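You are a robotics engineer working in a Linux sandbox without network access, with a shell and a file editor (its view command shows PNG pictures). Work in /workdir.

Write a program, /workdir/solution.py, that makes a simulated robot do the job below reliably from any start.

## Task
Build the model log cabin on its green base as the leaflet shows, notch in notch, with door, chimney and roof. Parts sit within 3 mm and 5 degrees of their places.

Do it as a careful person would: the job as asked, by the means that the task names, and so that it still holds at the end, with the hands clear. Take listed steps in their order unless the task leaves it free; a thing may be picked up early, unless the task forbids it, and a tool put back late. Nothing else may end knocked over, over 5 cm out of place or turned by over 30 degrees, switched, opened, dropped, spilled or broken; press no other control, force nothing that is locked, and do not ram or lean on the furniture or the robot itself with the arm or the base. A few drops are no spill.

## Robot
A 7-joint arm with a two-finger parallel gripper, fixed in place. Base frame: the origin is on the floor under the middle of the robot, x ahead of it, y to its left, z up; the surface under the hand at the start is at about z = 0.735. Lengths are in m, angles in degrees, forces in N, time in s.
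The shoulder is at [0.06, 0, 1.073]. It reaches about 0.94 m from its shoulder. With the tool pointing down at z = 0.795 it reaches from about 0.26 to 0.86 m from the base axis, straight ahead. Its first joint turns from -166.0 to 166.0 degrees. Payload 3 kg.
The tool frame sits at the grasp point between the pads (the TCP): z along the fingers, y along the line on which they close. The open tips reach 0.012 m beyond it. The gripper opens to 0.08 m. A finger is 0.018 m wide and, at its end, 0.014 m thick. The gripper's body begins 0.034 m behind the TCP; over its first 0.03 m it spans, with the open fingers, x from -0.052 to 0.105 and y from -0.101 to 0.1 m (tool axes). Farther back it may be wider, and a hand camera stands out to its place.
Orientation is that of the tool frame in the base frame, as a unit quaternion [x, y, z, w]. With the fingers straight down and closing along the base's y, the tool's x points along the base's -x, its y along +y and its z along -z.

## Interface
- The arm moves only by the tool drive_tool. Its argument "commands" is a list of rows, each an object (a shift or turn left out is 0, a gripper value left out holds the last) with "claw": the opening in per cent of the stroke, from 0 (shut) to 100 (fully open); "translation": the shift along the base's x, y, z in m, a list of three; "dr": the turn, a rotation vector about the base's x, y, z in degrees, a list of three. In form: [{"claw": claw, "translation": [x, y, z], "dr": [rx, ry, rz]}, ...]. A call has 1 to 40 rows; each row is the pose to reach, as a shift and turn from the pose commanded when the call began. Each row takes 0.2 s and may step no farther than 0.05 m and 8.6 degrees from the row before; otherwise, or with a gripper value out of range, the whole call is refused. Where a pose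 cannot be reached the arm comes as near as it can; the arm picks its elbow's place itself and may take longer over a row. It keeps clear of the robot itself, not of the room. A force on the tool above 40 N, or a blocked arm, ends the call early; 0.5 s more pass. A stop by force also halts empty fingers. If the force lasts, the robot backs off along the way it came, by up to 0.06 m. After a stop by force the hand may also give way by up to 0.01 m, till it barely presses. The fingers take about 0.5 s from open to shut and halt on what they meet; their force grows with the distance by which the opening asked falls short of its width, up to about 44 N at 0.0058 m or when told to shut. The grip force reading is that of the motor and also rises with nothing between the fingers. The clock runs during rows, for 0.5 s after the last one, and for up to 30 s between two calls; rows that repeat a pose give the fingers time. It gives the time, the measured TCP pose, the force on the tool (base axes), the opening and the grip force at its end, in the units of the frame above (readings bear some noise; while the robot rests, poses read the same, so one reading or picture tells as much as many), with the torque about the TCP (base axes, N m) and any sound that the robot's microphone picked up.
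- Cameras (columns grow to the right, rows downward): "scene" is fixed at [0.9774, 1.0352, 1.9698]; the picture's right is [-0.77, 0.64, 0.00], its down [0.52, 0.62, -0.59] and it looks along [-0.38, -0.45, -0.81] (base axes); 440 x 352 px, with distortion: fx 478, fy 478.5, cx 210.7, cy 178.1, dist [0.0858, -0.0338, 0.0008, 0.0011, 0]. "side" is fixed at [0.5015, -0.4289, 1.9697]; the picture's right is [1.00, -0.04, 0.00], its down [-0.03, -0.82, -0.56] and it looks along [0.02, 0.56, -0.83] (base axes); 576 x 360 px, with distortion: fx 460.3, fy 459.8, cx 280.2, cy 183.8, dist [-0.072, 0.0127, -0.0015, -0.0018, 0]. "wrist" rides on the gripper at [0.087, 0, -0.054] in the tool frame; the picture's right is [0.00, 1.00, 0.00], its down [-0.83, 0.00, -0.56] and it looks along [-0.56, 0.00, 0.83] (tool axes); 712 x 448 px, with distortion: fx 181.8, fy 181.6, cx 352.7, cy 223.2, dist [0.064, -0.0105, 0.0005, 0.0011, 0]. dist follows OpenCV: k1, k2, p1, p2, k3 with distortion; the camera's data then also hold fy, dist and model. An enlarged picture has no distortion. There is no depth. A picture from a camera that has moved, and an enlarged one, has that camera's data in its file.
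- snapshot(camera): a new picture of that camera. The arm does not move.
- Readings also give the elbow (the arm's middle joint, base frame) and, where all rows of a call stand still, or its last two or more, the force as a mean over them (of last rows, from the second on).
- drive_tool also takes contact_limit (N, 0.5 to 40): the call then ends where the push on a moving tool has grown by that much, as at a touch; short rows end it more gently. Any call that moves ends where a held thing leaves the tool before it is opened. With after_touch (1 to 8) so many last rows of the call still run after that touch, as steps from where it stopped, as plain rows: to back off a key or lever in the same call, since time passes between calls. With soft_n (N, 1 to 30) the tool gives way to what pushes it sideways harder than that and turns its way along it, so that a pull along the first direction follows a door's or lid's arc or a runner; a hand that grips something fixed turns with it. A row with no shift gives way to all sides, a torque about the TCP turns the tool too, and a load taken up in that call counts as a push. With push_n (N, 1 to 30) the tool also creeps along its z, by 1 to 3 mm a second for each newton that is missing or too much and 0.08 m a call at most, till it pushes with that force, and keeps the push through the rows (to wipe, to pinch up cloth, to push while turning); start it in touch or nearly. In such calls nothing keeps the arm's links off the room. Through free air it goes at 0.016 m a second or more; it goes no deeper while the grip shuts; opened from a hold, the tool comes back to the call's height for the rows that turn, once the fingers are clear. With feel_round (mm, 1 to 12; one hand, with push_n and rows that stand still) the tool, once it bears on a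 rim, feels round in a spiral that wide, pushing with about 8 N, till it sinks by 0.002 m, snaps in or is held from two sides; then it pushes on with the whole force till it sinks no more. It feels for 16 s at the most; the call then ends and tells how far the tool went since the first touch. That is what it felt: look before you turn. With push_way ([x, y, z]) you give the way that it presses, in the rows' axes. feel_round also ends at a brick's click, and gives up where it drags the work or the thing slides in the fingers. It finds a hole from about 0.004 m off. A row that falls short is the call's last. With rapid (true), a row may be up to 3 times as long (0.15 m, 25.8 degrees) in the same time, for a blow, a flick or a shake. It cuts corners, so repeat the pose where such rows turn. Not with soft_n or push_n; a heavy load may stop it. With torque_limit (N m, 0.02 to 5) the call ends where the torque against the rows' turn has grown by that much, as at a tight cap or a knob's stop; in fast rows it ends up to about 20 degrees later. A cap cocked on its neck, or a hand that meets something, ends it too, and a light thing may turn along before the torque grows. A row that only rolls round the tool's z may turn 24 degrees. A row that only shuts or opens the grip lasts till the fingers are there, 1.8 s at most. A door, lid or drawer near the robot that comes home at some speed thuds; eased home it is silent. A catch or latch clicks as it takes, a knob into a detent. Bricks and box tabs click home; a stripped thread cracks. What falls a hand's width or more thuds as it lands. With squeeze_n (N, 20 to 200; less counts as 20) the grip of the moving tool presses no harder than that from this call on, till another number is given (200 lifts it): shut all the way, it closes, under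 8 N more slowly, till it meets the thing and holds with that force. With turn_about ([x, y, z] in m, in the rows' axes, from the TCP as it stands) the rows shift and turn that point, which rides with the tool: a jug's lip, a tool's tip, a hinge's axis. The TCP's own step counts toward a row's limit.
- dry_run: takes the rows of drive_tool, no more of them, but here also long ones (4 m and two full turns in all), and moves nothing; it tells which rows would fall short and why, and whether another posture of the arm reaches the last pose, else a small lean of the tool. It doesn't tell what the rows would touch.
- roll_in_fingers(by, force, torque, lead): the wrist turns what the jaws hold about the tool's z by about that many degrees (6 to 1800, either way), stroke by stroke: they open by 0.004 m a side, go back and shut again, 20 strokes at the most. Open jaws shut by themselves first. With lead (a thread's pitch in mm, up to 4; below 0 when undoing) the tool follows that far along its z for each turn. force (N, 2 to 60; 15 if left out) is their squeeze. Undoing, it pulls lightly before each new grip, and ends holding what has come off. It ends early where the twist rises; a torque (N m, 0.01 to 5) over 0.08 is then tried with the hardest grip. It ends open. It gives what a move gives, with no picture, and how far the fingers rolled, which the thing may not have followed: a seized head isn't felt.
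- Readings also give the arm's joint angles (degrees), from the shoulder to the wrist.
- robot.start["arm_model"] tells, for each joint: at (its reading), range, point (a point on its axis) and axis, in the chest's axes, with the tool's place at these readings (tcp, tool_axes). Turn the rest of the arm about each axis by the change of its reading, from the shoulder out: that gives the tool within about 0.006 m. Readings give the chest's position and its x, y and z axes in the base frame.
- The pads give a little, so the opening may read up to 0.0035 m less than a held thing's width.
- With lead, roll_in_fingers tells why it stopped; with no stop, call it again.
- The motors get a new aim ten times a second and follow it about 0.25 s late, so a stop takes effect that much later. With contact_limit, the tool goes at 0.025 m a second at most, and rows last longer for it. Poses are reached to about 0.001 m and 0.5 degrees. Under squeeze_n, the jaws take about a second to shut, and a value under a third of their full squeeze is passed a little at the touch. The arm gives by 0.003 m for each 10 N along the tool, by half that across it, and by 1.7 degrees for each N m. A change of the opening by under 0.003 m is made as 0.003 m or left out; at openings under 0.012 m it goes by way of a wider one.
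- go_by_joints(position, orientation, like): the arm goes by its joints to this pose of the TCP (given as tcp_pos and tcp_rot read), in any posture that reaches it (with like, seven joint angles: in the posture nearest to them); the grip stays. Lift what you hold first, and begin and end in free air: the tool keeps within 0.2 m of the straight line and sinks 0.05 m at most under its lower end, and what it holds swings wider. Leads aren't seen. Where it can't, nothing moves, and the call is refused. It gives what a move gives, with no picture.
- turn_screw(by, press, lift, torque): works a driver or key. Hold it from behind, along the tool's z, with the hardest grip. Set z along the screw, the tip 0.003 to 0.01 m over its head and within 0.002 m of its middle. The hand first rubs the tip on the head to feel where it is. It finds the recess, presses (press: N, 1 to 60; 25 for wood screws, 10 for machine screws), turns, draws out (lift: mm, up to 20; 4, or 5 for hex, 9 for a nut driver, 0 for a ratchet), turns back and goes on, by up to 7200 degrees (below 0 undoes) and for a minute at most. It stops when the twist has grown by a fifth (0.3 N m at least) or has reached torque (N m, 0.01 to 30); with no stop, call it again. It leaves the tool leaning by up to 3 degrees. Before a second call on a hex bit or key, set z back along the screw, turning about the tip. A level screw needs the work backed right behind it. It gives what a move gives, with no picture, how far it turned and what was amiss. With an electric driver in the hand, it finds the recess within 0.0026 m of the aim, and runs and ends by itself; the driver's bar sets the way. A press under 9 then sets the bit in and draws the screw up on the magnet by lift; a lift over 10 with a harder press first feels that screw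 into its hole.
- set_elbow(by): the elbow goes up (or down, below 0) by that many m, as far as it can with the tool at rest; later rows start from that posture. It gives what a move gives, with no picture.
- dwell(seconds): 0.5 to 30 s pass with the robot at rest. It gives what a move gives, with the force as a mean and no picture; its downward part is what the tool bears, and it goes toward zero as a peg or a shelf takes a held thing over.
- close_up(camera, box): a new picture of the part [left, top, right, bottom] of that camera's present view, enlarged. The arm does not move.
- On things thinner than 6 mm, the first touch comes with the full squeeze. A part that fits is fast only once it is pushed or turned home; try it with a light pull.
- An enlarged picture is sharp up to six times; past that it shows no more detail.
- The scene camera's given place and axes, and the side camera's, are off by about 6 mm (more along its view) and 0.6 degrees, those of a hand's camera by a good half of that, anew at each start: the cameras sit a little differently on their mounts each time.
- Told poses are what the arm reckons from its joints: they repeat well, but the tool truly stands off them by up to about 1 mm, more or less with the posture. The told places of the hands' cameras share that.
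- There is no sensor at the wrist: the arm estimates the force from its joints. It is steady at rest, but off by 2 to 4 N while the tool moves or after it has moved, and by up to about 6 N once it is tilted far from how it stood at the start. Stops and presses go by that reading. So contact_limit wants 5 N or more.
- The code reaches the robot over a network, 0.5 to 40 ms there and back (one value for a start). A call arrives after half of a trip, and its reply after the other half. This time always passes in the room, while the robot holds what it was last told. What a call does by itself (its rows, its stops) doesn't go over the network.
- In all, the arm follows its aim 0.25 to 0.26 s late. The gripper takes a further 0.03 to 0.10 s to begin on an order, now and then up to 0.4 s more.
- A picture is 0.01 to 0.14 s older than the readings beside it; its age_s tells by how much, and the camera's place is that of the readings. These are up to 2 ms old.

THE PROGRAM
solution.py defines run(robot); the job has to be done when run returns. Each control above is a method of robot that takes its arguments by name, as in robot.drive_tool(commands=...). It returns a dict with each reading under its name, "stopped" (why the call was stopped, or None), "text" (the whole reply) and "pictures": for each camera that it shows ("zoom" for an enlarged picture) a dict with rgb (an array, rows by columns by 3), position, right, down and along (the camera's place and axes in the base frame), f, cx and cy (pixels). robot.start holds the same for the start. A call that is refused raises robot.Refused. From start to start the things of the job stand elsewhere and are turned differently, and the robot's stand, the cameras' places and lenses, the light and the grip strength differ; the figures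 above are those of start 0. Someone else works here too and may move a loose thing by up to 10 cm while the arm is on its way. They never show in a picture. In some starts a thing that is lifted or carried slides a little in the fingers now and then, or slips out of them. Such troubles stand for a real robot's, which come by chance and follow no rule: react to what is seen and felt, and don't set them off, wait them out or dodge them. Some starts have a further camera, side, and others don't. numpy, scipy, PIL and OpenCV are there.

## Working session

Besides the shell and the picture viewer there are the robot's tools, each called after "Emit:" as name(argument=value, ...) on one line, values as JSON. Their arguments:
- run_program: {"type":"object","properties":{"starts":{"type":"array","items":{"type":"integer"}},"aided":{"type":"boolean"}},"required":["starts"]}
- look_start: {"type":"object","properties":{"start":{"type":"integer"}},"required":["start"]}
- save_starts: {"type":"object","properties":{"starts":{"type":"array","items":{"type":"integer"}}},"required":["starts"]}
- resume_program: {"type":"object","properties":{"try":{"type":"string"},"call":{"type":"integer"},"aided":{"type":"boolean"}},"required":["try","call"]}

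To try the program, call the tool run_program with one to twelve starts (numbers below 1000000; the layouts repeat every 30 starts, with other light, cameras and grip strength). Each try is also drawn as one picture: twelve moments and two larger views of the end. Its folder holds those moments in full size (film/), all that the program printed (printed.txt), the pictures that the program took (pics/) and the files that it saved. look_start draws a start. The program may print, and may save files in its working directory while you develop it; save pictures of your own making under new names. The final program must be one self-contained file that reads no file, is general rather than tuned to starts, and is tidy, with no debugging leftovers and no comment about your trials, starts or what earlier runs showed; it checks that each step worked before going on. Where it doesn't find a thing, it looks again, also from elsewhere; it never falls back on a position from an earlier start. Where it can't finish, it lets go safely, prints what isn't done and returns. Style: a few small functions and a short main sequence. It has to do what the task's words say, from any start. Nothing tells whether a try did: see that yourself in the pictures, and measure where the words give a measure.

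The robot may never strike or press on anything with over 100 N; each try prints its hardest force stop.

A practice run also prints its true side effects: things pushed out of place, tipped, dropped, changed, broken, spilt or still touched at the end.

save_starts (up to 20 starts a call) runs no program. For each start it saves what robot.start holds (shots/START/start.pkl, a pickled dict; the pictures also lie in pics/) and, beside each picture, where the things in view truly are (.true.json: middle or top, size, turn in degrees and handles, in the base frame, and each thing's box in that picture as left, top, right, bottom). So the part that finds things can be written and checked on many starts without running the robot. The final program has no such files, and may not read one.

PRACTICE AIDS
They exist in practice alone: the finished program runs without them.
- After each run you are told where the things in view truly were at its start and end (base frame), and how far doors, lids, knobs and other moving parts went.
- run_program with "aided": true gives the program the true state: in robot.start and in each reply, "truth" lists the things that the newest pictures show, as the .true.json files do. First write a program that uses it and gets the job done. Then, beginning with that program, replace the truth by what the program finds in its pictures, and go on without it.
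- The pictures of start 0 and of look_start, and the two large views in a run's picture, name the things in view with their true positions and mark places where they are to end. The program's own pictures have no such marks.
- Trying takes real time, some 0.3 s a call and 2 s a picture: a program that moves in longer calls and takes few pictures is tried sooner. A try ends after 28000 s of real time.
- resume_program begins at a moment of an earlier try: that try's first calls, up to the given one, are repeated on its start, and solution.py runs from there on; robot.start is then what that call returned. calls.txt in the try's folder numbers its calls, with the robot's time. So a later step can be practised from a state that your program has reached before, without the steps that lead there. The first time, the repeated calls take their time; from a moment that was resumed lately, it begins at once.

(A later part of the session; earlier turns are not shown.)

```bash
cd /workdir && cat src/g_job.py
```

```text
# ---------------------------------------------------------------- Finding the things

def yaw_of(T):
    return np.degrees(np.arctan2(T[1, 0], T[0, 0]))


def patch(middle, half, top=27):
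    """The corners of the space over a patch of the table, given by its frame and its sizes in mm."""
    return apply(middle, block((-half[0], half[0]), (-half[1], half[1]), (0, top)))


def base_candidates(arm, view, ground, half):
    found = search(view, ground, half, [(BASE, [pose(z=yaw) for yaw in range(0, 360, 3)], 3)])
    return [T for _, _, T in found]


def find_base(arm):
    """Finds the base in the scene camera, or else in a sweep of the hand, and checks it from above."""
    level = pose((0, 0, SURFACE - TABLE * MM))
    arm.move(pose((0, 0, max(0, level[2, 3] + HIGH - arm.T[2, 3]))) @ arm.T)
    height, width = arm.robot.start["pictures"]["scene"]["rgb"].shape[:2]
    scene = View(arm.robot.close_up(camera="scene", box=[0, 0, width - 1, height - 1])["pictures"]["zoom"])
    places = [T @ shift(y=-90) @ CROSSWISE for T in base_candidates(arm, scene, level @ shift(x=400), (0.5, 0.8))]
    for place in places + [level @ pose(z=heading) @ shift(x=450) for heading in (45, 0, -45, 90, -90)]:
        with contextlib.suppress(Trouble):
            overlook(arm, Site(level), place[:3, 3], HIGH, yaw_of(place))
            view = arm.look(patch(place @ shift(x=90, z=TABLE), (250, 300)))
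            guesses = base_candidates(arm, view, place @ shift(x=90), (0.22, 0.25))
            score, base = match(BASE, guesses or [place], view, (), [6], (0.05, 0.05, 0.02, 1e-4, 1e-4, 0.5))
            if score > 0.3:
                return base
    raise Trouble("the base is not in sight")


def survey_views(arm, site, y=-90, turned=90):
    """Views of the whole table in patches, each with its frame and its half sizes."""
    views = []
    for x, wide in ((-340, 280), (350, 280), (0, 170)):
        overlook(arm, site, (site.table @ shift(x, y, -TABLE))[:3, 3], HIGH, yaw_of(site.table) + turned)
        for row, half in ((-110, (wide, 145)), (120, (280, 150))):
            middle = site.table @ shift(x, row)
            views.append((arm.look(patch(middle, np.add(half, 25), 90 if x or row < 0 else 290)), middle, half))
    return views


def find_fixtures(site, views):
    """Finds the mat and the leaflet."""
    def best(shape, guesses, doubt, least, name):
        fits = [fit(shape, T, views, doubt * MM, [(BASE, site.base)], LEVEL) for T in guesses]
        score, T = max([(0, None), *[(likeness(shape, T, views), T) for T in fits]], key=lambda found: found[0])
        log("fixture", shape, score, site.base if T is None else T)
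        if score < least:
            raise Trouble(f"the {name} is not in sight")
        return T

    around = [(0, 0)] if site.fixtures else itertools.product(range(-90, 91, 45), range(-100, 101, 25))
    mat = best(MAT, [site.table @ shift(12 + x, y - 49) for x, y in around], 14, 0.1, "mat")
    poses = [pose(z=yaw) for yaw in np.arange(-24, 25, 1.5)]
    found = search(views[-1], mat @ shift(-12, 219), (0.25, 0.12), [(LEAFLET, poses, 8)])
    site.fixtures = [(MAT, mat), (EASEL, best(LEAFLET, [T for _, _, T in found], 6, 0.3, "leaflet"))]


def white_balance(site, views):
    """The gains for red, green and blue that give the mat its usual grey."""
    points = apply(site.mat, np.random.default_rng(0).uniform((-0.43, -0.14, 0.009), (0.43, 0.14, 0.009), (600, 3)))
    colours = np.vstack([sample(view.raw, view.project(points)[0][None])[0, view.holds(points)] for view in views])
    gains = (1.03, 1, 0.84) / np.median(colours, axis=0)
    return gains / gains.min()


def base_view(arm, site, yaw):
    travel(arm, site, site.base @ shift(13, -30, 170) @ pose(y=180, z=yaw) @ shift(x=-30))
    return arm.look(apply(site.base, BASE.corners))


def gauge(arm, site, views):
    """Calibrates the hand camera, and these views of it, on the base."""
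    views = [*views, *[base_view(arm, site, yaw) for yaw in (0, 180, 90)]]
    arm.mount, site.base = calibrate(site.base, views)
    if min(likeness(BASE, site.base, [view]) for view in views[-5:]) < 0.35:
        raise Trouble("the base has not stayed in its place")


def level(arm, site):
    """Corrects the camera's place along the upright tool, and with it all heights, by how it sees the fingertips."""
    tips = fingertips(arm.gap)
    guesses = [arm.T @ shift(z=z) for z in range(-15, 16, 3)]
    view = arm.look(np.vstack([apply(T, tips.corners) for T in guesses]))
    view.screens.clear()
    score, seen = match(tips, guesses, view, (), [2], PLUMB)
    log("tips", BASE, score, seen, None, inv(arm.T) @ seen)
    if score < 0.12:
        raise Trouble("the fingertips are not in sight")
    rise = pose((0, 0, (arm.T - seen)[2, 3]))
    arm.mount = inv(rise @ arm.eye) @ arm.eye @ arm.mount
    site.shift_all(rise)


def set_up(arm):
    """Finds the base, calibrates the hand camera on it and finds everything else."""
    arm.mount = np.eye(4)
    site = Site(find_base(arm))
    patches = survey_views(arm, site)
    views = [view for view, _, _ in patches]
    find_fixtures(site, views)
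    arm.tint = white_balance(site, views)
    for view in views:
        view.develop(arm.tint)
    gauge(arm, site, views)
    find_fixtures(site, views)
    for found in patches[:-1]:
        site.study(*found)
    confirm(arm, site)
    if site.missing():
        survey(arm, site, 1)
    level(arm, site)
    return site


def survey(arm, site, attempt):
    """Searches the whole table anew, at each attempt from elsewhere, and the cabin too if parts are still missing."""
    patches = survey_views(arm, site, *[(-90, 90), (-40, 0), (-40, 180)][attempt % 3])
    site.forget(lambda part: not site.on_base(part))
    for found in patches[:-1]:
        site.study(*found)
    confirm(arm, site)
    for x in (0, -280, 280):
        if site.missing():
            look_around(arm, site, (site.base @ shift(x))[:3, 3], 170, 90 * (attempt % 4))


def look_around(arm, site, point, half=150, turned=0):
    """Looks closely at the table round a point, and replaces what was known of the parts there."""
    heading = np.degrees(np.arctan2(*(point - arm.shoulder)[1::-1]))
    middle = pose((*point[:2], site.floor), z=yaw_of(site.base))
    overlook(arm, site, (middle @ shift(z=-TABLE))[:3, 3], 0.11 + half * MM, heading + turned)
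    view = arm.look(patch(middle, (half + 70, half + 70), 70))
    site.forget(lambda part: np.all(abs(apply(inv(middle) @ part[1], part[0].middle)[:2]) < (half - 10) * MM)
                and likeness(*part, [view], site.fixed) < 0.5)
    site.study(view, middle, (half, half))
    if half > 60:
        site.weed()
        site.rummage(view, middle, (half, half))


def confirm(arm, site):
    """Takes a closer look at the parts that were seen only poorly."""
    visited = []
    for _ in range(8):
        places = [part[1][:3, 3] for score, part in site.sightings if score < 0.52 and site.holds(part)]
        places = [place for place in places if all(norm(place - other) > 0.04 for other in visited)]
        if not places:
            break
        visited.append(places[0])
        site.forget(lambda part: norm(part[1][:3, 3] - places[0]) < 0.02)
        with contextlib.suppress(Trouble):
            look_around(arm, site, places[0], 60)
    site.weed()


# ---------------------------------------------------------------- Building

def sight(arm, site, part):
    """Measures a loose part from where the hand is. Gives the part."""
    shape, T = part
    view = arm.look(apply(T, shape.corners))
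    score, seen = measure(shape, alike(shape, T), view, site.things(part))
    log("sight", shape, score, seen, view)
    site.forget(lambda other: other is part)
    if score < 0.4 or not site.plausible(shape, seen):
        raise Trouble(f"the {NAMES[shape]} is not where it was")
    return site.note(score + 0.3, shape, seen)


def measure_load(arm, view):
    """Measures how the part lies in the fingers, between which it may have turned."""
    shape, held = arm.load
    score, T = measure(shape, [arm.T @ held], view, ())
    if score < 0.45:
        turned = measure(shape, [arm.T @ pose(y=angle) @ held for angle in sorted(range(-45, 46, 3), key=abs)], view, ())
        score, T = turned if turned[0] > score + 0.08 else (score, T)
    log("load", shape, score, T, view, inv(arm.T) @ T @ inv(held))
    if score < 0.35:
        raise Trouble(f"the {NAMES[shape]} does not show in the fingers")
    arm.load = shape, inv(arm.T) @ T


def measure_cabin(site, view, parts):
    """Measures where the cabin stands, in a view that these parts hide some of. Where it should show well
    and does not, it is sought round about. Parts that have left their seats count as not built."""
    shape = cabin(site.built)
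    score, base = match(shape, [site.base], view, parts, [2], STEADY)
    if score < 0.33 and len(view.visible(shape, base, parts)) > 400:
        found = search(view, site.base, (0.12, 0.12), [(shape, [pose(z=yaw) for yaw in range(-30, 31, 2)], 4)])
        score, base = match(shape, [site.base, *[T for _, _, T in found]], view, parts, (2, 6), STEADY)
        if score < 0.25:
            raise Trouble("the cabin does not show where it stood")
    log("base", BASE, score, base, view, inv(site.base) @ base)
    site.base = base
    seated = site.seated
    gone = [step for step, part in zip(site.built, seated)
            if site.vanished(part, view, [(BASE, base), *seated, *site.loose, *parts])]
    if gone:
        site.built = tuple(step for step in site.built if step not in gone)
        raise Trouble(f"the {NAMES[STEPS[gone[0]][0]]} has left its seat", base[:3, 3])


def check_neighbours(arm, site, part):
    """Makes sure that the parts round one that is to be taken still lie where they were."""
    others = site.neighbours(part, 0.07)
    if others:
        view = arm.look(np.vstack([apply(T, shape.corners) for shape, T in others]))
        for shape, T in [other for other in others if site.vanished(other, view, site.things())]:
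            raise Trouble(f"a {NAMES[shape]} has moved", T[:3, 3])


def lift(arm, site):
    """Lifts the part in the hand. A log is first drawn toward the mat's middle line, away from the table's edge."""
    def way(across, inward):
        over = pose(site.mat[:3, :2] @ (across, -np.sign(y) * inward)) @ arm.T
        return [shift(z=15) @ arm.T, shift(z=15) @ over, shift(z=LIFT) @ over]

    def free(poses):
        postures = [arm.solve(tool) for tool in poses]
        return all(map(handy, postures, poses)) and all(crossing(arm, site, *leg, 4 * MM) for leg in itertools.pairwise(postures))

    shape, T = arm.load[0], arm.T @ arm.load[1]
    y = (inv(site.mat) @ T)[1, 3] if shape in LOGS and not site.on_base((shape, T)) else 0
    shifts = itertools.product(np.linspace(-0.16, 0.16, 9), np.arange(abs(y) - 0.03, 0.005, -0.015))
    ways = [way(*by) for by in sorted(shifts, key=lambda by: abs(by[0]) / 4 - by[1]) if abs(by[0]) < 3 * by[1]]
    poses = next(filter(free, ways), [shift(z=LIFT) @ arm.T])
    if stopped := arm.drive([T for leg in itertools.pairwise([arm.T, *poses]) for T in straight(*leg, 0.012)]):
        raise Trouble(stopped)


def turn_first(arm, site, tool):
    """Turns a log on the spot if that leaves it crosswise, in which way it cannot roll to the table's edge."""
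    turned = pose((arm.T - tool)[:3, 3]) @ tool
    if arm.load[0] in LOGS and abs((inv(site.mat) @ turned @ arm.load[1])[1, 0]) > 0.7:
        joints = arm.solve(turned)
        if handy(joints, turned) and crossing(arm, site, arm.joints, joints, 10 * MM):
            travel(arm, site, turned)


def take(arm, site, plan, seat):
    """Picks up a part, after a look at it from just above. Leaves it where it turns out not to be grippable."""
    shape = plan.part[0]
    for _ in range(4):
        arm.open(plan.gap)
        travel(arm, site, plan.tool @ shift(z=-HOVER))
        part = sight(arm, site, plan.part)
        tool = part[1] @ plan.grip
        if near(tool, plan.tool, 8, 5) and opening(arm, site, tool, [plan.gap], site.things(part), [part], MM):
            break
        if not (plan := choose_part(arm, site, [part], seat)):
            site.setbacks += 1
            return
    else:
        raise Trouble(f"the {NAMES[shape]} does not stay put")
    if not site.setbacks:
        check_neighbours(arm, site, part)
    log("take", shape, plan.cost, tool, None, plan.grip)
    arm.move(tool @ shift(z=-35))
    arm.move(tool, contact_limit=8)
    site.forget(lambda other: other is part)
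    site.origin = tool
    arm.grip(shape, inv(plan.grip), plan.width)
    lift(arm, site)
    measure_load(arm, arm.look(apply(arm.T @ arm.load[1], shape.corners)))


def line_up(arm, site, seat):
    """Brings the part in the hand just over the best pose for it, by sight of the part and the cabin.
    Gives that pose in the cabin's frame, and the gap with which to let go."""
    shape, gap = arm.load[0], None
    for _ in range(5):
        if not gap:
            goal = inv(site.base) @ choose_goal(arm, site, seat)
            turn_first(arm, site, site.base @ goal @ inv(arm.load[1]))
        travel(arm, site, shift(z=25) @ site.base @ goal @ inv(arm.load[1]))
        view = arm.look(np.vstack([apply(arm.T @ arm.load[1], shape.corners), apply(site.base, BASE.corners)]))
        if site.on_base((shape, site.base @ goal)):
            measure_cabin(site, view, [(shape, arm.T @ arm.load[1])])
        measure_load(arm, view)
        above, gap = shift(z=25) @ site.base @ goal @ inv(arm.load[1]), release_gap(arm, site, site.base @ goal)
        if gap and near(arm.T, above, 3, 5 if shape in LOGS else 2):
            arm.move(above)
            return goal, gap
    raise Trouble(f"the {NAMES[shape]} does not hold still in the fingers")


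def lower(arm, tool):
    """Lowers the part in the hand by feel. Where it catches on the edge of a notch, it is tried a little to either side."""
    def height():
        log("down", arm.load[0], aside, arm.T @ arm.load[1], None, inv(tool) @ arm.T)
        return (arm.T - tool)[2, 3] / MM

    along, aside = (tool @ arm.load[1])[:3, 0] * MM, 0
    if not arm.reach(shift(z=6) @ tool, contact_limit=7):
        arm.reach(shift(z=0.5) @ tool, stride=0.002, contact_limit=6)
    if 1.5 < height() < 5:
        for _ in range(2):
            arm.reach(shift(z=6) @ tool)
        arm.reach(tool, stride=0.002)
        for step in (0.7, -1.4, 2.1, -2.8, 3.5, -4.2):
            if height() < 1.2:
                break
            up, over = shift(z=3) @ arm.T, pose(along * step) @ arm.T
            arm.drive([up, up, shift(z=3) @ over, shift(z=3) @ over, over])
            aside += step
    if height() > 3:
        raise Trouble(f"the {NAMES[arm.load[0]]} does not go down")


def set_down(arm, site, seat):
    """Lowers the part in the hand into the seat, or else on to the mat, lets it go and looks where it lies."""
    shape, (goal, gap) = arm.load[0], line_up(arm, site, seat)
    lower(arm, site.base @ goal @ inv(arm.load[1]))
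    arm.release(gap)
    arm.move(arm.T @ shift(z=-HOVER))
    view = arm.look(np.vstack([apply(site.base @ goal, shape.corners), apply(site.base, BASE.corners)]))
    if site.on_base((shape, site.base @ goal)):
        measure_cabin(site, view, [(shape, site.base @ goal)])
    score, T = measure(shape, alike(shape, site.base @ goal), view, site.fixed)
    log("seated", shape, score, T, view, inv(site.base @ goal) @ T)
    if score < 0.4:
        raise Trouble(f"the {NAMES[shape]} is not where it was let go")
    site.note(score + 0.3, shape, T)


def put_back(arm, site):
    """Lowers the part in the hand by feel to where it was taken from, and lets it go."""
    travel(arm, site, shift(z=LIFT) @ site.origin)
    arm.reach(site.origin, stride=0.004, contact_limit=6)
    arm.release(arm.width + LEAVING[0])


def recover(arm, site, place):
    """Backs off after a failed step, and at every other one puts the part back. With an empty hand it looks
    at the place or under the hand, and at the cabin."""
    arm.reach(arm.T)
    if arm.load:
        arm.reach(shift(z=LIFT if arm.T[2, 3] < site.floor + 0.25 else 0) @ arm.T)
        if site.setbacks % 2 == 0:
            put_back(arm, site)
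    if not arm.load:
        point = arm.T[:3, 3] if place is None else place
        if arm.T[2, 3] < site.floor + 0.2:
            arm.open(min(arm.gap + 8, 80))
            arm.reach(arm.T @ shift(z=-HOVER))
        for half in (150, 80)[:1 + (place is not None)]:
            look_around(arm, site, point, half)
        confirm(arm, site)
        if site.missing():
            survey(arm, site, site.setbacks)
        overlook(arm, site, (site.base @ shift(y=-60))[:3, 3], 0.26, yaw_of(site.base) + 90)
        measure_cabin(site, arm.look(patch(site.base, (200, 160), 130)), site.loose)


def in_the_way(site, shape, seat):
    """The loose parts that lie on the base, or that the cabin hems in once this seat is filled."""
    walls = [*site.seated, (shape, site.base @ seat)]
    return [part for part in site.loose if site.on_base(part) and part[0] is not shape or hemmed_in(part, walls)]


def choose_move(arm, site, shape, seat, attempt):
    """The plan to take a part that is in the way, else one for the seat, else one that may hem that in."""
    wanted = site.parts(shape)
    first = in_the_way(site, shape, seat) if attempt < 3 else []
    last = [part for part in site.neighbours(wanted[0], 0.11) if part[0] is not shape] if site.setbacks else []
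    for parts in [*[[part] for part in first], wanted, *[[part] for part in last]]:
        if plan := choose_part(arm, site, parts, seat if parts[0][0] is shape else None):
            return plan
    raise Trouble(f"no {NAMES[shape]} can be gripped", wanted[attempt % len(wanted)][1][:3, 3])


def advance(arm, site, shape, seat, attempt):
    """Makes one move toward filling a seat: clears a part out of the way, or brings one nearer to the seat."""
    if not arm.load:
        if not site.parts(shape) or attempt % 5 == 4:
            survey(arm, site, attempt)
        if not site.parts(shape):
            raise Trouble(f"no {NAMES[shape]} is in sight")
        plan = choose_move(arm, site, shape, seat, attempt)
        take(arm, site, plan, seat if plan.part[0] is shape else None)
    if arm.load:
        set_down(arm, site, seat if arm.load[0] is shape else None)


def work(arm, site, shape, seat, attempt):
    """Makes a move toward filling a seat, and recovers from it if it goes wrong."""
    try:
        advance(arm, site, shape, seat, attempt)
    except Trouble as trouble:
        print(f"Trying again: {trouble}")
        site.setbacks += 1
        with contextlib.suppress(Trouble):
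            recover(arm, site, trouble.place)


def build(arm, site):
    """Works at the leaflet's first open step till its part is seen in its seat, and so on to the last."""
    attempts = collections.Counter()
    while site.to_do:
        step = site.to_do[0]
        shape, seat = STEPS[step]
        if any(site.fills(part, seat) for part in site.parts(shape)):
            site.built, site.setbacks = (*site.built, step), 0
            site.forget(lambda part: site.fills(part, seat))
        elif attempts[step] < 14:
            work(arm, site, shape, seat, attempts[step])
            attempts[step] += 1
        else:
            raise Trouble(f"the {NAMES[shape]} could not be seated, so the steps from there on are left")


def withdraw(arm, site):
    """Puts back what the hand still holds and lifts the hand clear."""
    with contextlib.suppress(Trouble):
        if arm.load:
            put_back(arm, site)
    with contextlib.suppress(Trouble):
        arm.reach(arm.T @ shift(z=-HOVER))


def persist(action, *arguments):
    """Tries an action up to three times."""
    for _ in range(2):
        try:
            return action(*arguments)
        except Trouble as trouble:
            print(f"Trying again: {trouble}")
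    return action(*arguments)


def run(robot):
    arm, site = Arm(robot), None
    try:
        site = persist(set_up, arm)
        log("setup", BASE, 0, site.base, None, arm.mount, site)
        build(arm, site)
    except Trouble as trouble:
        print(f"Not done: {trouble}")
    withdraw(arm, site)
```

```bash
cd /workdir && cat src/d_kin.py src/e_site.py
```

```text
# ---------------------------------------------------------------- Moving

class Trouble(Exception):
    """A step did not work as planned. The place, if there is one, is worth a look."""

    def __init__(self, text, place=None):
        super().__init__(text)
        self.place = place


class Kinematics:
    """The arm's joints as the robot describes them at the start."""

    def __init__(self, start):
        model = start["arm_model"]
        self.zero, self.limits = np.radians(model["at"]), np.radians(model["range"]) + [0.06, -0.06]
        self.limits[3] = 0.6, self.limits[3, 1] + 0.04
        self.points = np.array(model["point"]) + start["chest position"]
        self.axes = unit(np.array(model["axis"]))
        self.tool = pose(np.array(model["tcp"]) + start["chest position"])
        self.tool[:3, :3] = Rotation.from_matrix(np.transpose(model["tool_axes"])).as_matrix()
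        self.shoulder = self.points[0]
        self.span = norm(np.diff(self.points[[1, 3, 4]], axis=0), axis=1).sum() + 0.088

    def forward(self, joints):
        """The tool's pose, and a point on and the direction of each joint's axis."""
        T, points, axes = np.eye(4), [], []
        for point, axis, angle in zip(self.points, self.axes, joints - self.zero):
            points.append(apply(T, point))
            axes.append(T[:3, :3] @ axis)
            T[:3, :3] = T[:3, :3] @ cv2.Rodrigues(axis * angle)[0]
            T[:3, 3] += points[-1] - apply(T, point)
        return T @ self.tool, np.array(points), np.array(axes)

    def bearings(self, T):
        """About where the first and the last joint stand for tool poses."""
        heading = np.arctan2(T[..., 1, 3] - self.shoulder[1], T[..., 0, 3] - self.shoulder[0])
        lowest = self.limits[6].mean() - np.pi
        return heading, (heading - np.arctan2(-T[..., 0, 1], T[..., 1, 1]) - lowest) % (2 * np.pi) + lowest

    def solve(self, goal, joints=None):
        """Joint angles with the elbow up (or near those given) that put the tool at a pose, or None."""
        if joints is None:
            heading, twist = self.bearings(goal)
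            joints = np.array([heading, 0.4, 0, 1.9, 0, 0.8, twist])
        for count in range(30):
            T, points, axes = self.forward(joints)
            miss = np.r_[goal[:3, 3] - T[:3, 3], 0.3 * cv2.Rodrigues(goal[:3, :3] @ T[:3, :3].T)[0][:, 0]]
            if norm(miss) < 0.3 * MM and count > 3:
                return joints
            J = np.hstack([np.cross(axes, T[:3, 3] - points), 0.3 * axes]).T
            back = J.T @ inv(J @ J.T + 1e-5 * np.eye(6))
            ease = -joints * [0, 0, 0.5, 0, 0.1, 0, 0] * (count < 12)
            step = back @ (miss - J @ ease) + ease
            joints = np.clip(joints + step / max(1, abs(step).max() / 0.4), *self.limits.T)
        return None


class Arm(Kinematics):
    """The robot's controls, with the last readings."""

    def __init__(self, robot):
        super().__init__(robot.start)
        self.robot, self.mount, self.tint = robot, np.eye(4), 1
        self.load, self.width, self.empty = None, 0, 0
        self.read(robot.start)
        self.lens = robot.start["pictures"]["wrist"]
        self.eye = inv(self.T) @ camera_pose(self.lens)

    def read(self, reply):
        self.T = pose(reply["tcp_pos"])
        self.T[:3, :3] = Rotation.from_quat(reply["tcp_rot"]).as_matrix()
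        self.joints, self.gap = np.radians(reply["joint angles"]), reply["finger_gap"] / MM
        return reply["stopped"]

    def call(self, control, **arguments):
        """Runs a control. Gives the reason if it was stopped."""
        try:
            stopped = self.read(control(**arguments))
        except self.robot.Refused as refusal:
            raise Trouble(f"the robot refused a move: {refusal}") from None
        if self.load and (self.gap < self.empty or "left the tool" in (stopped or "")):
            shape, self.load = self.load[0], None
            raise Trouble(f"the {NAMES[shape]} slipped out of the fingers")
        return stopped

    def drive(self, poses, **options):
        """Goes through poses, one in each row, and rests at the last. Gives the reason if it was stopped."""
        rows = [{"translation": (T - self.T)[:3, 3].tolist(), "dr": turn(self.T, T).tolist()} for T in [*poses, poses[-1]]]
        return self.call(self.robot.drive_tool, commands=rows, **options)

    def reach(self, goal, stride=0.03, **options):
        """Goes straight toward a pose. Gives the reason if it was stopped."""
        return self.drive(straight(self.T, goal, stride), **options)

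    def move(self, goal, **options):
        """Goes straight to a pose."""
        for _ in range(2):
            if stopped := self.reach(goal, **options):
                raise Trouble(stopped)
            if near(self.T, goal, 3, 2):
                return
        raise Trouble("the arm fell short")

    def glide(self, joints):
        """Goes slowly along the way that the joints would take, so that a part that drops does not roll far.
        Gives whether it arrived. It does not set out where the elbow has to change its place."""
        def way(count):
            return [self.forward(q)[0] for q in np.linspace(self.joints, joints, count + 1)]

        rows = sum(max(norm((b - a)[:3, 3]) / 0.011, norm(turn(a, b)) / 4) for a, b in itertools.pairwise(way(20)))
        if rows > 60 or abs(self.joints - joints)[2] > 0.5:
            return False
        if stopped := self.drive(way(min(int(rows) + 1, 39))[1:]):
            raise Trouble(stopped)
        return near(self.T, self.forward(joints)[0], 5, 3)

    def swing(self, joints):
        """Goes by the joints."""
        goal = self.forward(joints)[0]
        stopped = self.call(self.robot.go_by_joints, position=goal[:3, 3].tolist(), like=np.degrees(joints).tolist(),
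                            orientation=Rotation.from_matrix(goal[:3, :3]).as_quat().tolist())
        if stopped:
            raise Trouble(stopped)

    def open(self, gap):
        """Drives the fingers to a gap in mm."""
        if abs(gap - self.gap) > 1:
            self.call(self.robot.drive_tool, commands=[{"claw": min(gap / 0.8, 100)}])

    def grip(self, shape, held, width):
        """Shuts the fingers on a part of that width; on a log only just, so that they don't shoot it off if it slips."""
        self.open(width - 2.5 if shape in LOGS else 0)
        self.empty = width - (1.8 if shape in LOGS else 4)
        if not self.empty < self.gap < width + 3:
            raise Trouble(f"the fingers missed the {NAMES[shape]}")
        self.load, self.width = (shape, held), width

    def release(self, gap):
        self.load = None
        self.open(gap)

    def look(self, points):
        """An enlarged view of the points, from the hand."""
        lens = self.lens
        local = apply(inv(self.T @ self.eye @ self.mount), points)
        flat = np.clip(local[:, :2] / np.maximum(local[:, 2:], 0.01), -1.8, 1.8)
        pixels = flat * lens["f"] * (1 + lens["dist"][0] * np.sum(flat ** 2, axis=1, keepdims=True))
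        pixels, size = pixels + (lens["cx"], lens["cy"]), np.array(lens["rgb"].shape[1::-1])
        box = np.r_[np.clip(pixels.min(0) - 12, 0, size - 40), np.clip(pixels.max(0) + 12, 39, size - 1)]
        picture = self.robot.close_up(camera="wrist", box=box.astype(int).tolist())["pictures"]["zoom"]
        return View(picture, self.mount, [(fingers(round(self.gap)), self.T), (PALM, self.T @ shift(z=-2))], self.tint)


# ---------------------------------------------------------------- Knowing the table

TOPS = {MAT: 9 * MM, BASE: -TABLE * MM}


def match(shape, guesses, view, others, doubts, slack=FREE):
    """The likeness and pose of the best fit that starts from one of the guesses, with one of the doubts (mm)."""
    fits = [fit(shape, T, [view], doubt * MM, others, slack) for T in guesses for doubt in doubts]
    return max(((likeness(shape, T, [view], others), T) for T in fits), key=lambda found: found[0])


def measure(shape, guesses, view, others):
    """The likeness and pose of a part that a close view should show at one of the guesses. Where it
    matches poorly, the part is sought round about."""
    def refined(score, found):
        if shape in LOGS and score > 0.15:
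            found = fit(shape, fit_roll(shape, found, view, range(-90, 90, 5)), [view], MM, others)
            found = fit_roll(shape, found, view, range(-14, 15, 2))
            score = likeness(shape, found, [view], others)
        return score, found

    best = refined(*match(shape, guesses, view, others, (0.6, 1.5, 4)))
    if best[0] < 0.55:
        spread = np.r_[[5 * MM] * 3, 0.8 if shape in LOGS else 0.15, 0.08, 0.08]
        around = [guesses[0] @ nudge(step) for step in np.random.default_rng(0).normal(0, spread, (60, 6))]
        afar = refined(*match(shape, around, view, others, [3]))
        best = afar if afar[0] > best[0] + 0.08 else best
    return best[0], min(twins(shape, best[1]), key=lambda T: norm(turn(T, guesses[0])))


def alike(shape, T):
    """Poses that a part seen roughly at T may truly have."""
    if shape in (DOOR, CHIMNEY) and abs(T[2, 2]) < 0.5:
        return [T, T @ pose(2 * shape.middle, x=180)]
    return [T @ pose(x=tilt) for tilt in ((0, -15, 15) if shape is PANEL else (0,))]


def twins(shape, T):
    """The poses in which a part looks just as at T."""
    return [T @ pose(x=x, z=z) for x in (0, 180)[:1 + (shape in LOGS)] for z in (0, 180)]


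@functools.cache
def resting_poses(shape):
    """For each way to rest, the poses on the table in all directions."""
    return [[resting(shape, pose(z=angle) @ rest) for angle in range(0, 180 if rest is UPRIGHT else 360, 4)]
            for rest in RESTS[shape]]


@functools.cache
def leaning_poses(shape):
    tilts = [pose(y=pitch) for pitch in (0, 12, 24, 36, 48)] if shape in LOGS else [
        pose(x=x, y=y) for x, y in ((0, 0), (20, 0), (-20, 0), (0, 20), (0, -20))]
    return [resting(shape, pose(z=angle) @ tilt @ rest) for rest in RESTS[shape] for tilt in tilts for angle in range(0, 360, 6)]


def shadow(shape, T):
    return cv2.convexHull(np.float32(apply(T, shape.corners)[:, :2] / MM))


def overlap(a, b):
    """The share of the smaller of two things that the other covers, seen from above."""
    a, b = shadow(*a), shadow(*b)
    return cv2.intersectConvexConvex(a, b)[0] / min(cv2.contourArea(a), cv2.contourArea(b))


class Site:
    """Where things stand: the base, the mat and the leaflet, the parts built in and the loose ones."""

    def __init__(self, base):
        self.base, self.fixtures, self.built, self.sightings, self.loose = base, [], (), [], []
        self.setbacks, self.origin = 0, None

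    @property
    def floor(self):
        return self.table[2, 3]

    @property
    def mat(self):
        return self.fixtures[0][1]

    @property
    def table(self):
        """A frame on the table, under the place that the base has on the mat at first."""
        return self.mat @ shift(-12, 49) if self.fixtures else self.base @ shift(z=TABLE)

    @property
    def to_do(self):
        return [step for step in range(len(STEPS)) if step not in self.built]

    @property
    def seated(self):
        return [(STEPS[step][0], self.base @ STEPS[step][1]) for step in self.built]

    @property
    def fixed(self):
        return [(BASE, self.base), *self.fixtures, *self.seated]

    def shift_all(self, by):
        self.base, self.fixtures = by @ self.base, [(shape, by @ T) for shape, T in self.fixtures]
        self.sightings = [(score, (shape, by @ T)) for score, (shape, T) in self.sightings]
        self.choose()

    def things(self, but=None):
        return self.fixed + [part for part in self.loose if part is not but]

    def ground(self, points):
        """The height of the table, the mat or the base's plate under each point."""
        heights = np.full(len(points), self.floor)
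        for shape, at in self.fixed[::-1]:
            if shape in TOPS:
                local = apply(inv(at), points)[:, :2]
                heights[np.all((local > shape.low[:2]) & (local < shape.high[:2]), axis=1)] = self.floor + TOPS[shape]
        return heights

    def grounded(self, shape, T, view):
        """Slides a pose along the line of sight till the part rests on the ground."""
        points, ray = apply(T, shape.point), (T - view.T)[:3, 3]
        return pose(ray * np.max(self.ground(points) - points[:, 2]) / ray[2]) @ T

    def plausible(self, shape, T):
        """Whether a part could stand at T: over the table, borne by something, and not sunk in a fixed thing."""
        inner = apply(T, shape.inner[::8])
        borne = (np.min(inner[:, 2] - self.ground(inner)) < 12 * MM
                 or any(touches(shape, T, *thing, 5 * MM) for thing in self.things() if thing[0] is not EASEL))
        if not borne or TABLE_TOP.distance(apply(inv(self.mat), inner.mean(0))) > 0:
            return False
        sunk = [other.distance(apply(inv(at), inner)) < (-9 if other is EASEL else -1) * MM
                for other, at in self.fixed if other is not MAT]
        return np.mean(np.any([inner[:, 2] < self.floor - 2 * MM, *sunk], axis=0)) < 0.15

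    def forget(self, gone):
        self.sightings = [(score, part) for score, part in self.sightings if not gone(part)]
        self.choose()

    def weed(self):
        """Drops the sightings that are poor or were outdone."""
        self.sightings = [(score, part) for score, part in self.sightings if score > 0.33 and self.holds(part)]
        self.choose()

    def note(self, score, shape, T):
        """Records a sighting and gives the part."""
        self.sightings.append((score, (shape, T)))
        self.choose()
        return self.sightings[-1][1]

    def parts(self, shape):
        """The loose parts of a shape; only those on the base, if there are any."""
        parts = [part for part in self.loose if part[0] is shape]
        return [part for part in parts if self.on_base(part)] or parts

    def neighbours(self, part, reach):
        """The other loose parts that lie within some reach of a part, the nearest first."""
        outline = cKDTree(apply(part[1], part[0].point))
        gaps = [(outline.query(apply(other[1], other[0].point))[0].min(), other) for other in self.loose if other is not part]
        return [other for gap, other in sorted(gaps, key=lambda found: found[0]) if gap < reach]

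    def on_base(self, part):
        return overlap(part, (BASE, self.base)) > 0.15

    def fills(self, part, seat):
        """Whether a part sits in a seat."""
        return any(near(part[1], twin, 2.5, 4) for twin in twins(part[0], self.base @ seat))

    def missing(self):
        """The kinds of parts of which too few are known."""
        return set(collections.Counter(STEPS[step][0] for step in self.to_do)
                   - collections.Counter(shape for shape, _ in self.loose))

    def vanished(self, part, view, others):
        """Whether a thing that should be in plain view does not show in its place."""
        (shape, T), others = part, [other for other in others if other is not part]
        if len(view.visible(shape, T, others)) < 0.7 * len(shape.outline(apply(inv(T), view.T[:3, 3]))):
            return False
        score = match(shape, [T], view, others, (1, 3))[0]
        log("shows", shape, score, T, view)
        return score < 0.2

    def holds(self, part):
        return any(part is other for other in self.loose)

    def choose(self):
        """Takes the best sightings that don't share a place as the loose parts."""
        left, self.loose = [STEPS[step][0] for step in self.to_do], []
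        for _, part in sorted(self.sightings, key=lambda sighting: -sighting[0]):
            if part[0] in left and all(overlap(part, other) < 0.35 for other in self.loose):
                left.remove(part[0])
                self.loose.append(part)

    def study(self, view, middle, half):
        """Searches a patch of the table (its frame and half sizes) for the parts that are still needed."""
        def settled(shape, guesses, doubt):
            return match(shape, [self.grounded(shape, T, view) for T in guesses], view, self.fixtures, [doubt], LYING)

        needed = [STEPS[step][0] for step in self.to_do]
        wanted = [(shape, poses, needed.count(shape) + (8 if poses[0][2, 2] > 0.9 else 3))
                  for shape in NAMES if shape in needed for poses in resting_poses(shape)]
        for _, shape, T in search(view, middle @ shift(z=5), np.array(half) * MM, wanted):
            score, T = settled(shape, alike(shape, T), 4)
            if score > 0.15 and self.plausible(shape, T):
                score, T = settled(shape, [settled(shape, alike(shape, T), 3)[1]], 2)
                leaning = 1 if shape in (*LOGS, PANEL) else abs(T[2, :3]).max() ** 6
                self.note(score * leaning * view.holds(apply(T, shape.point)).mean() ** 3, shape, T)

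    def rummage(self, view, middle, half):
        """Searches a patch of the table for missing parts that lie on other things or lean against them."""
        def credible(shape, T):
            size = norm(np.ptp(view.project(apply(T, shape.corners))[0], axis=0)) * view.grain(T)
            return size > 1.1 * shape.radius and self.plausible(shape, T)

        top = max([STEPS[step][1][2, 3] / MM for step in self.built], default=0) - TABLE
        known = [(cabin(self.built), self.base), *self.loose]
        for shape in [shape for shape in NAMES if shape in self.missing()]:
            found = [match(shape, alike(shape, T), view, (), (2, 5)) for height in np.arange(9, top + 25, 20) for _, _, T
                     in search(view, middle @ shift(z=height), np.array(half) * MM, [(shape, leaning_poses(shape), 5)], known)]
            for _, T in sorted([(score, T) for score, T in found if credible(shape, T)], key=lambda best: -best[0])[:4]:
                score, T = measure(shape, [T], view, self.fixed)
                if score > 0.4 and credible(shape, T):
                    self.note(score, shape, T)
```

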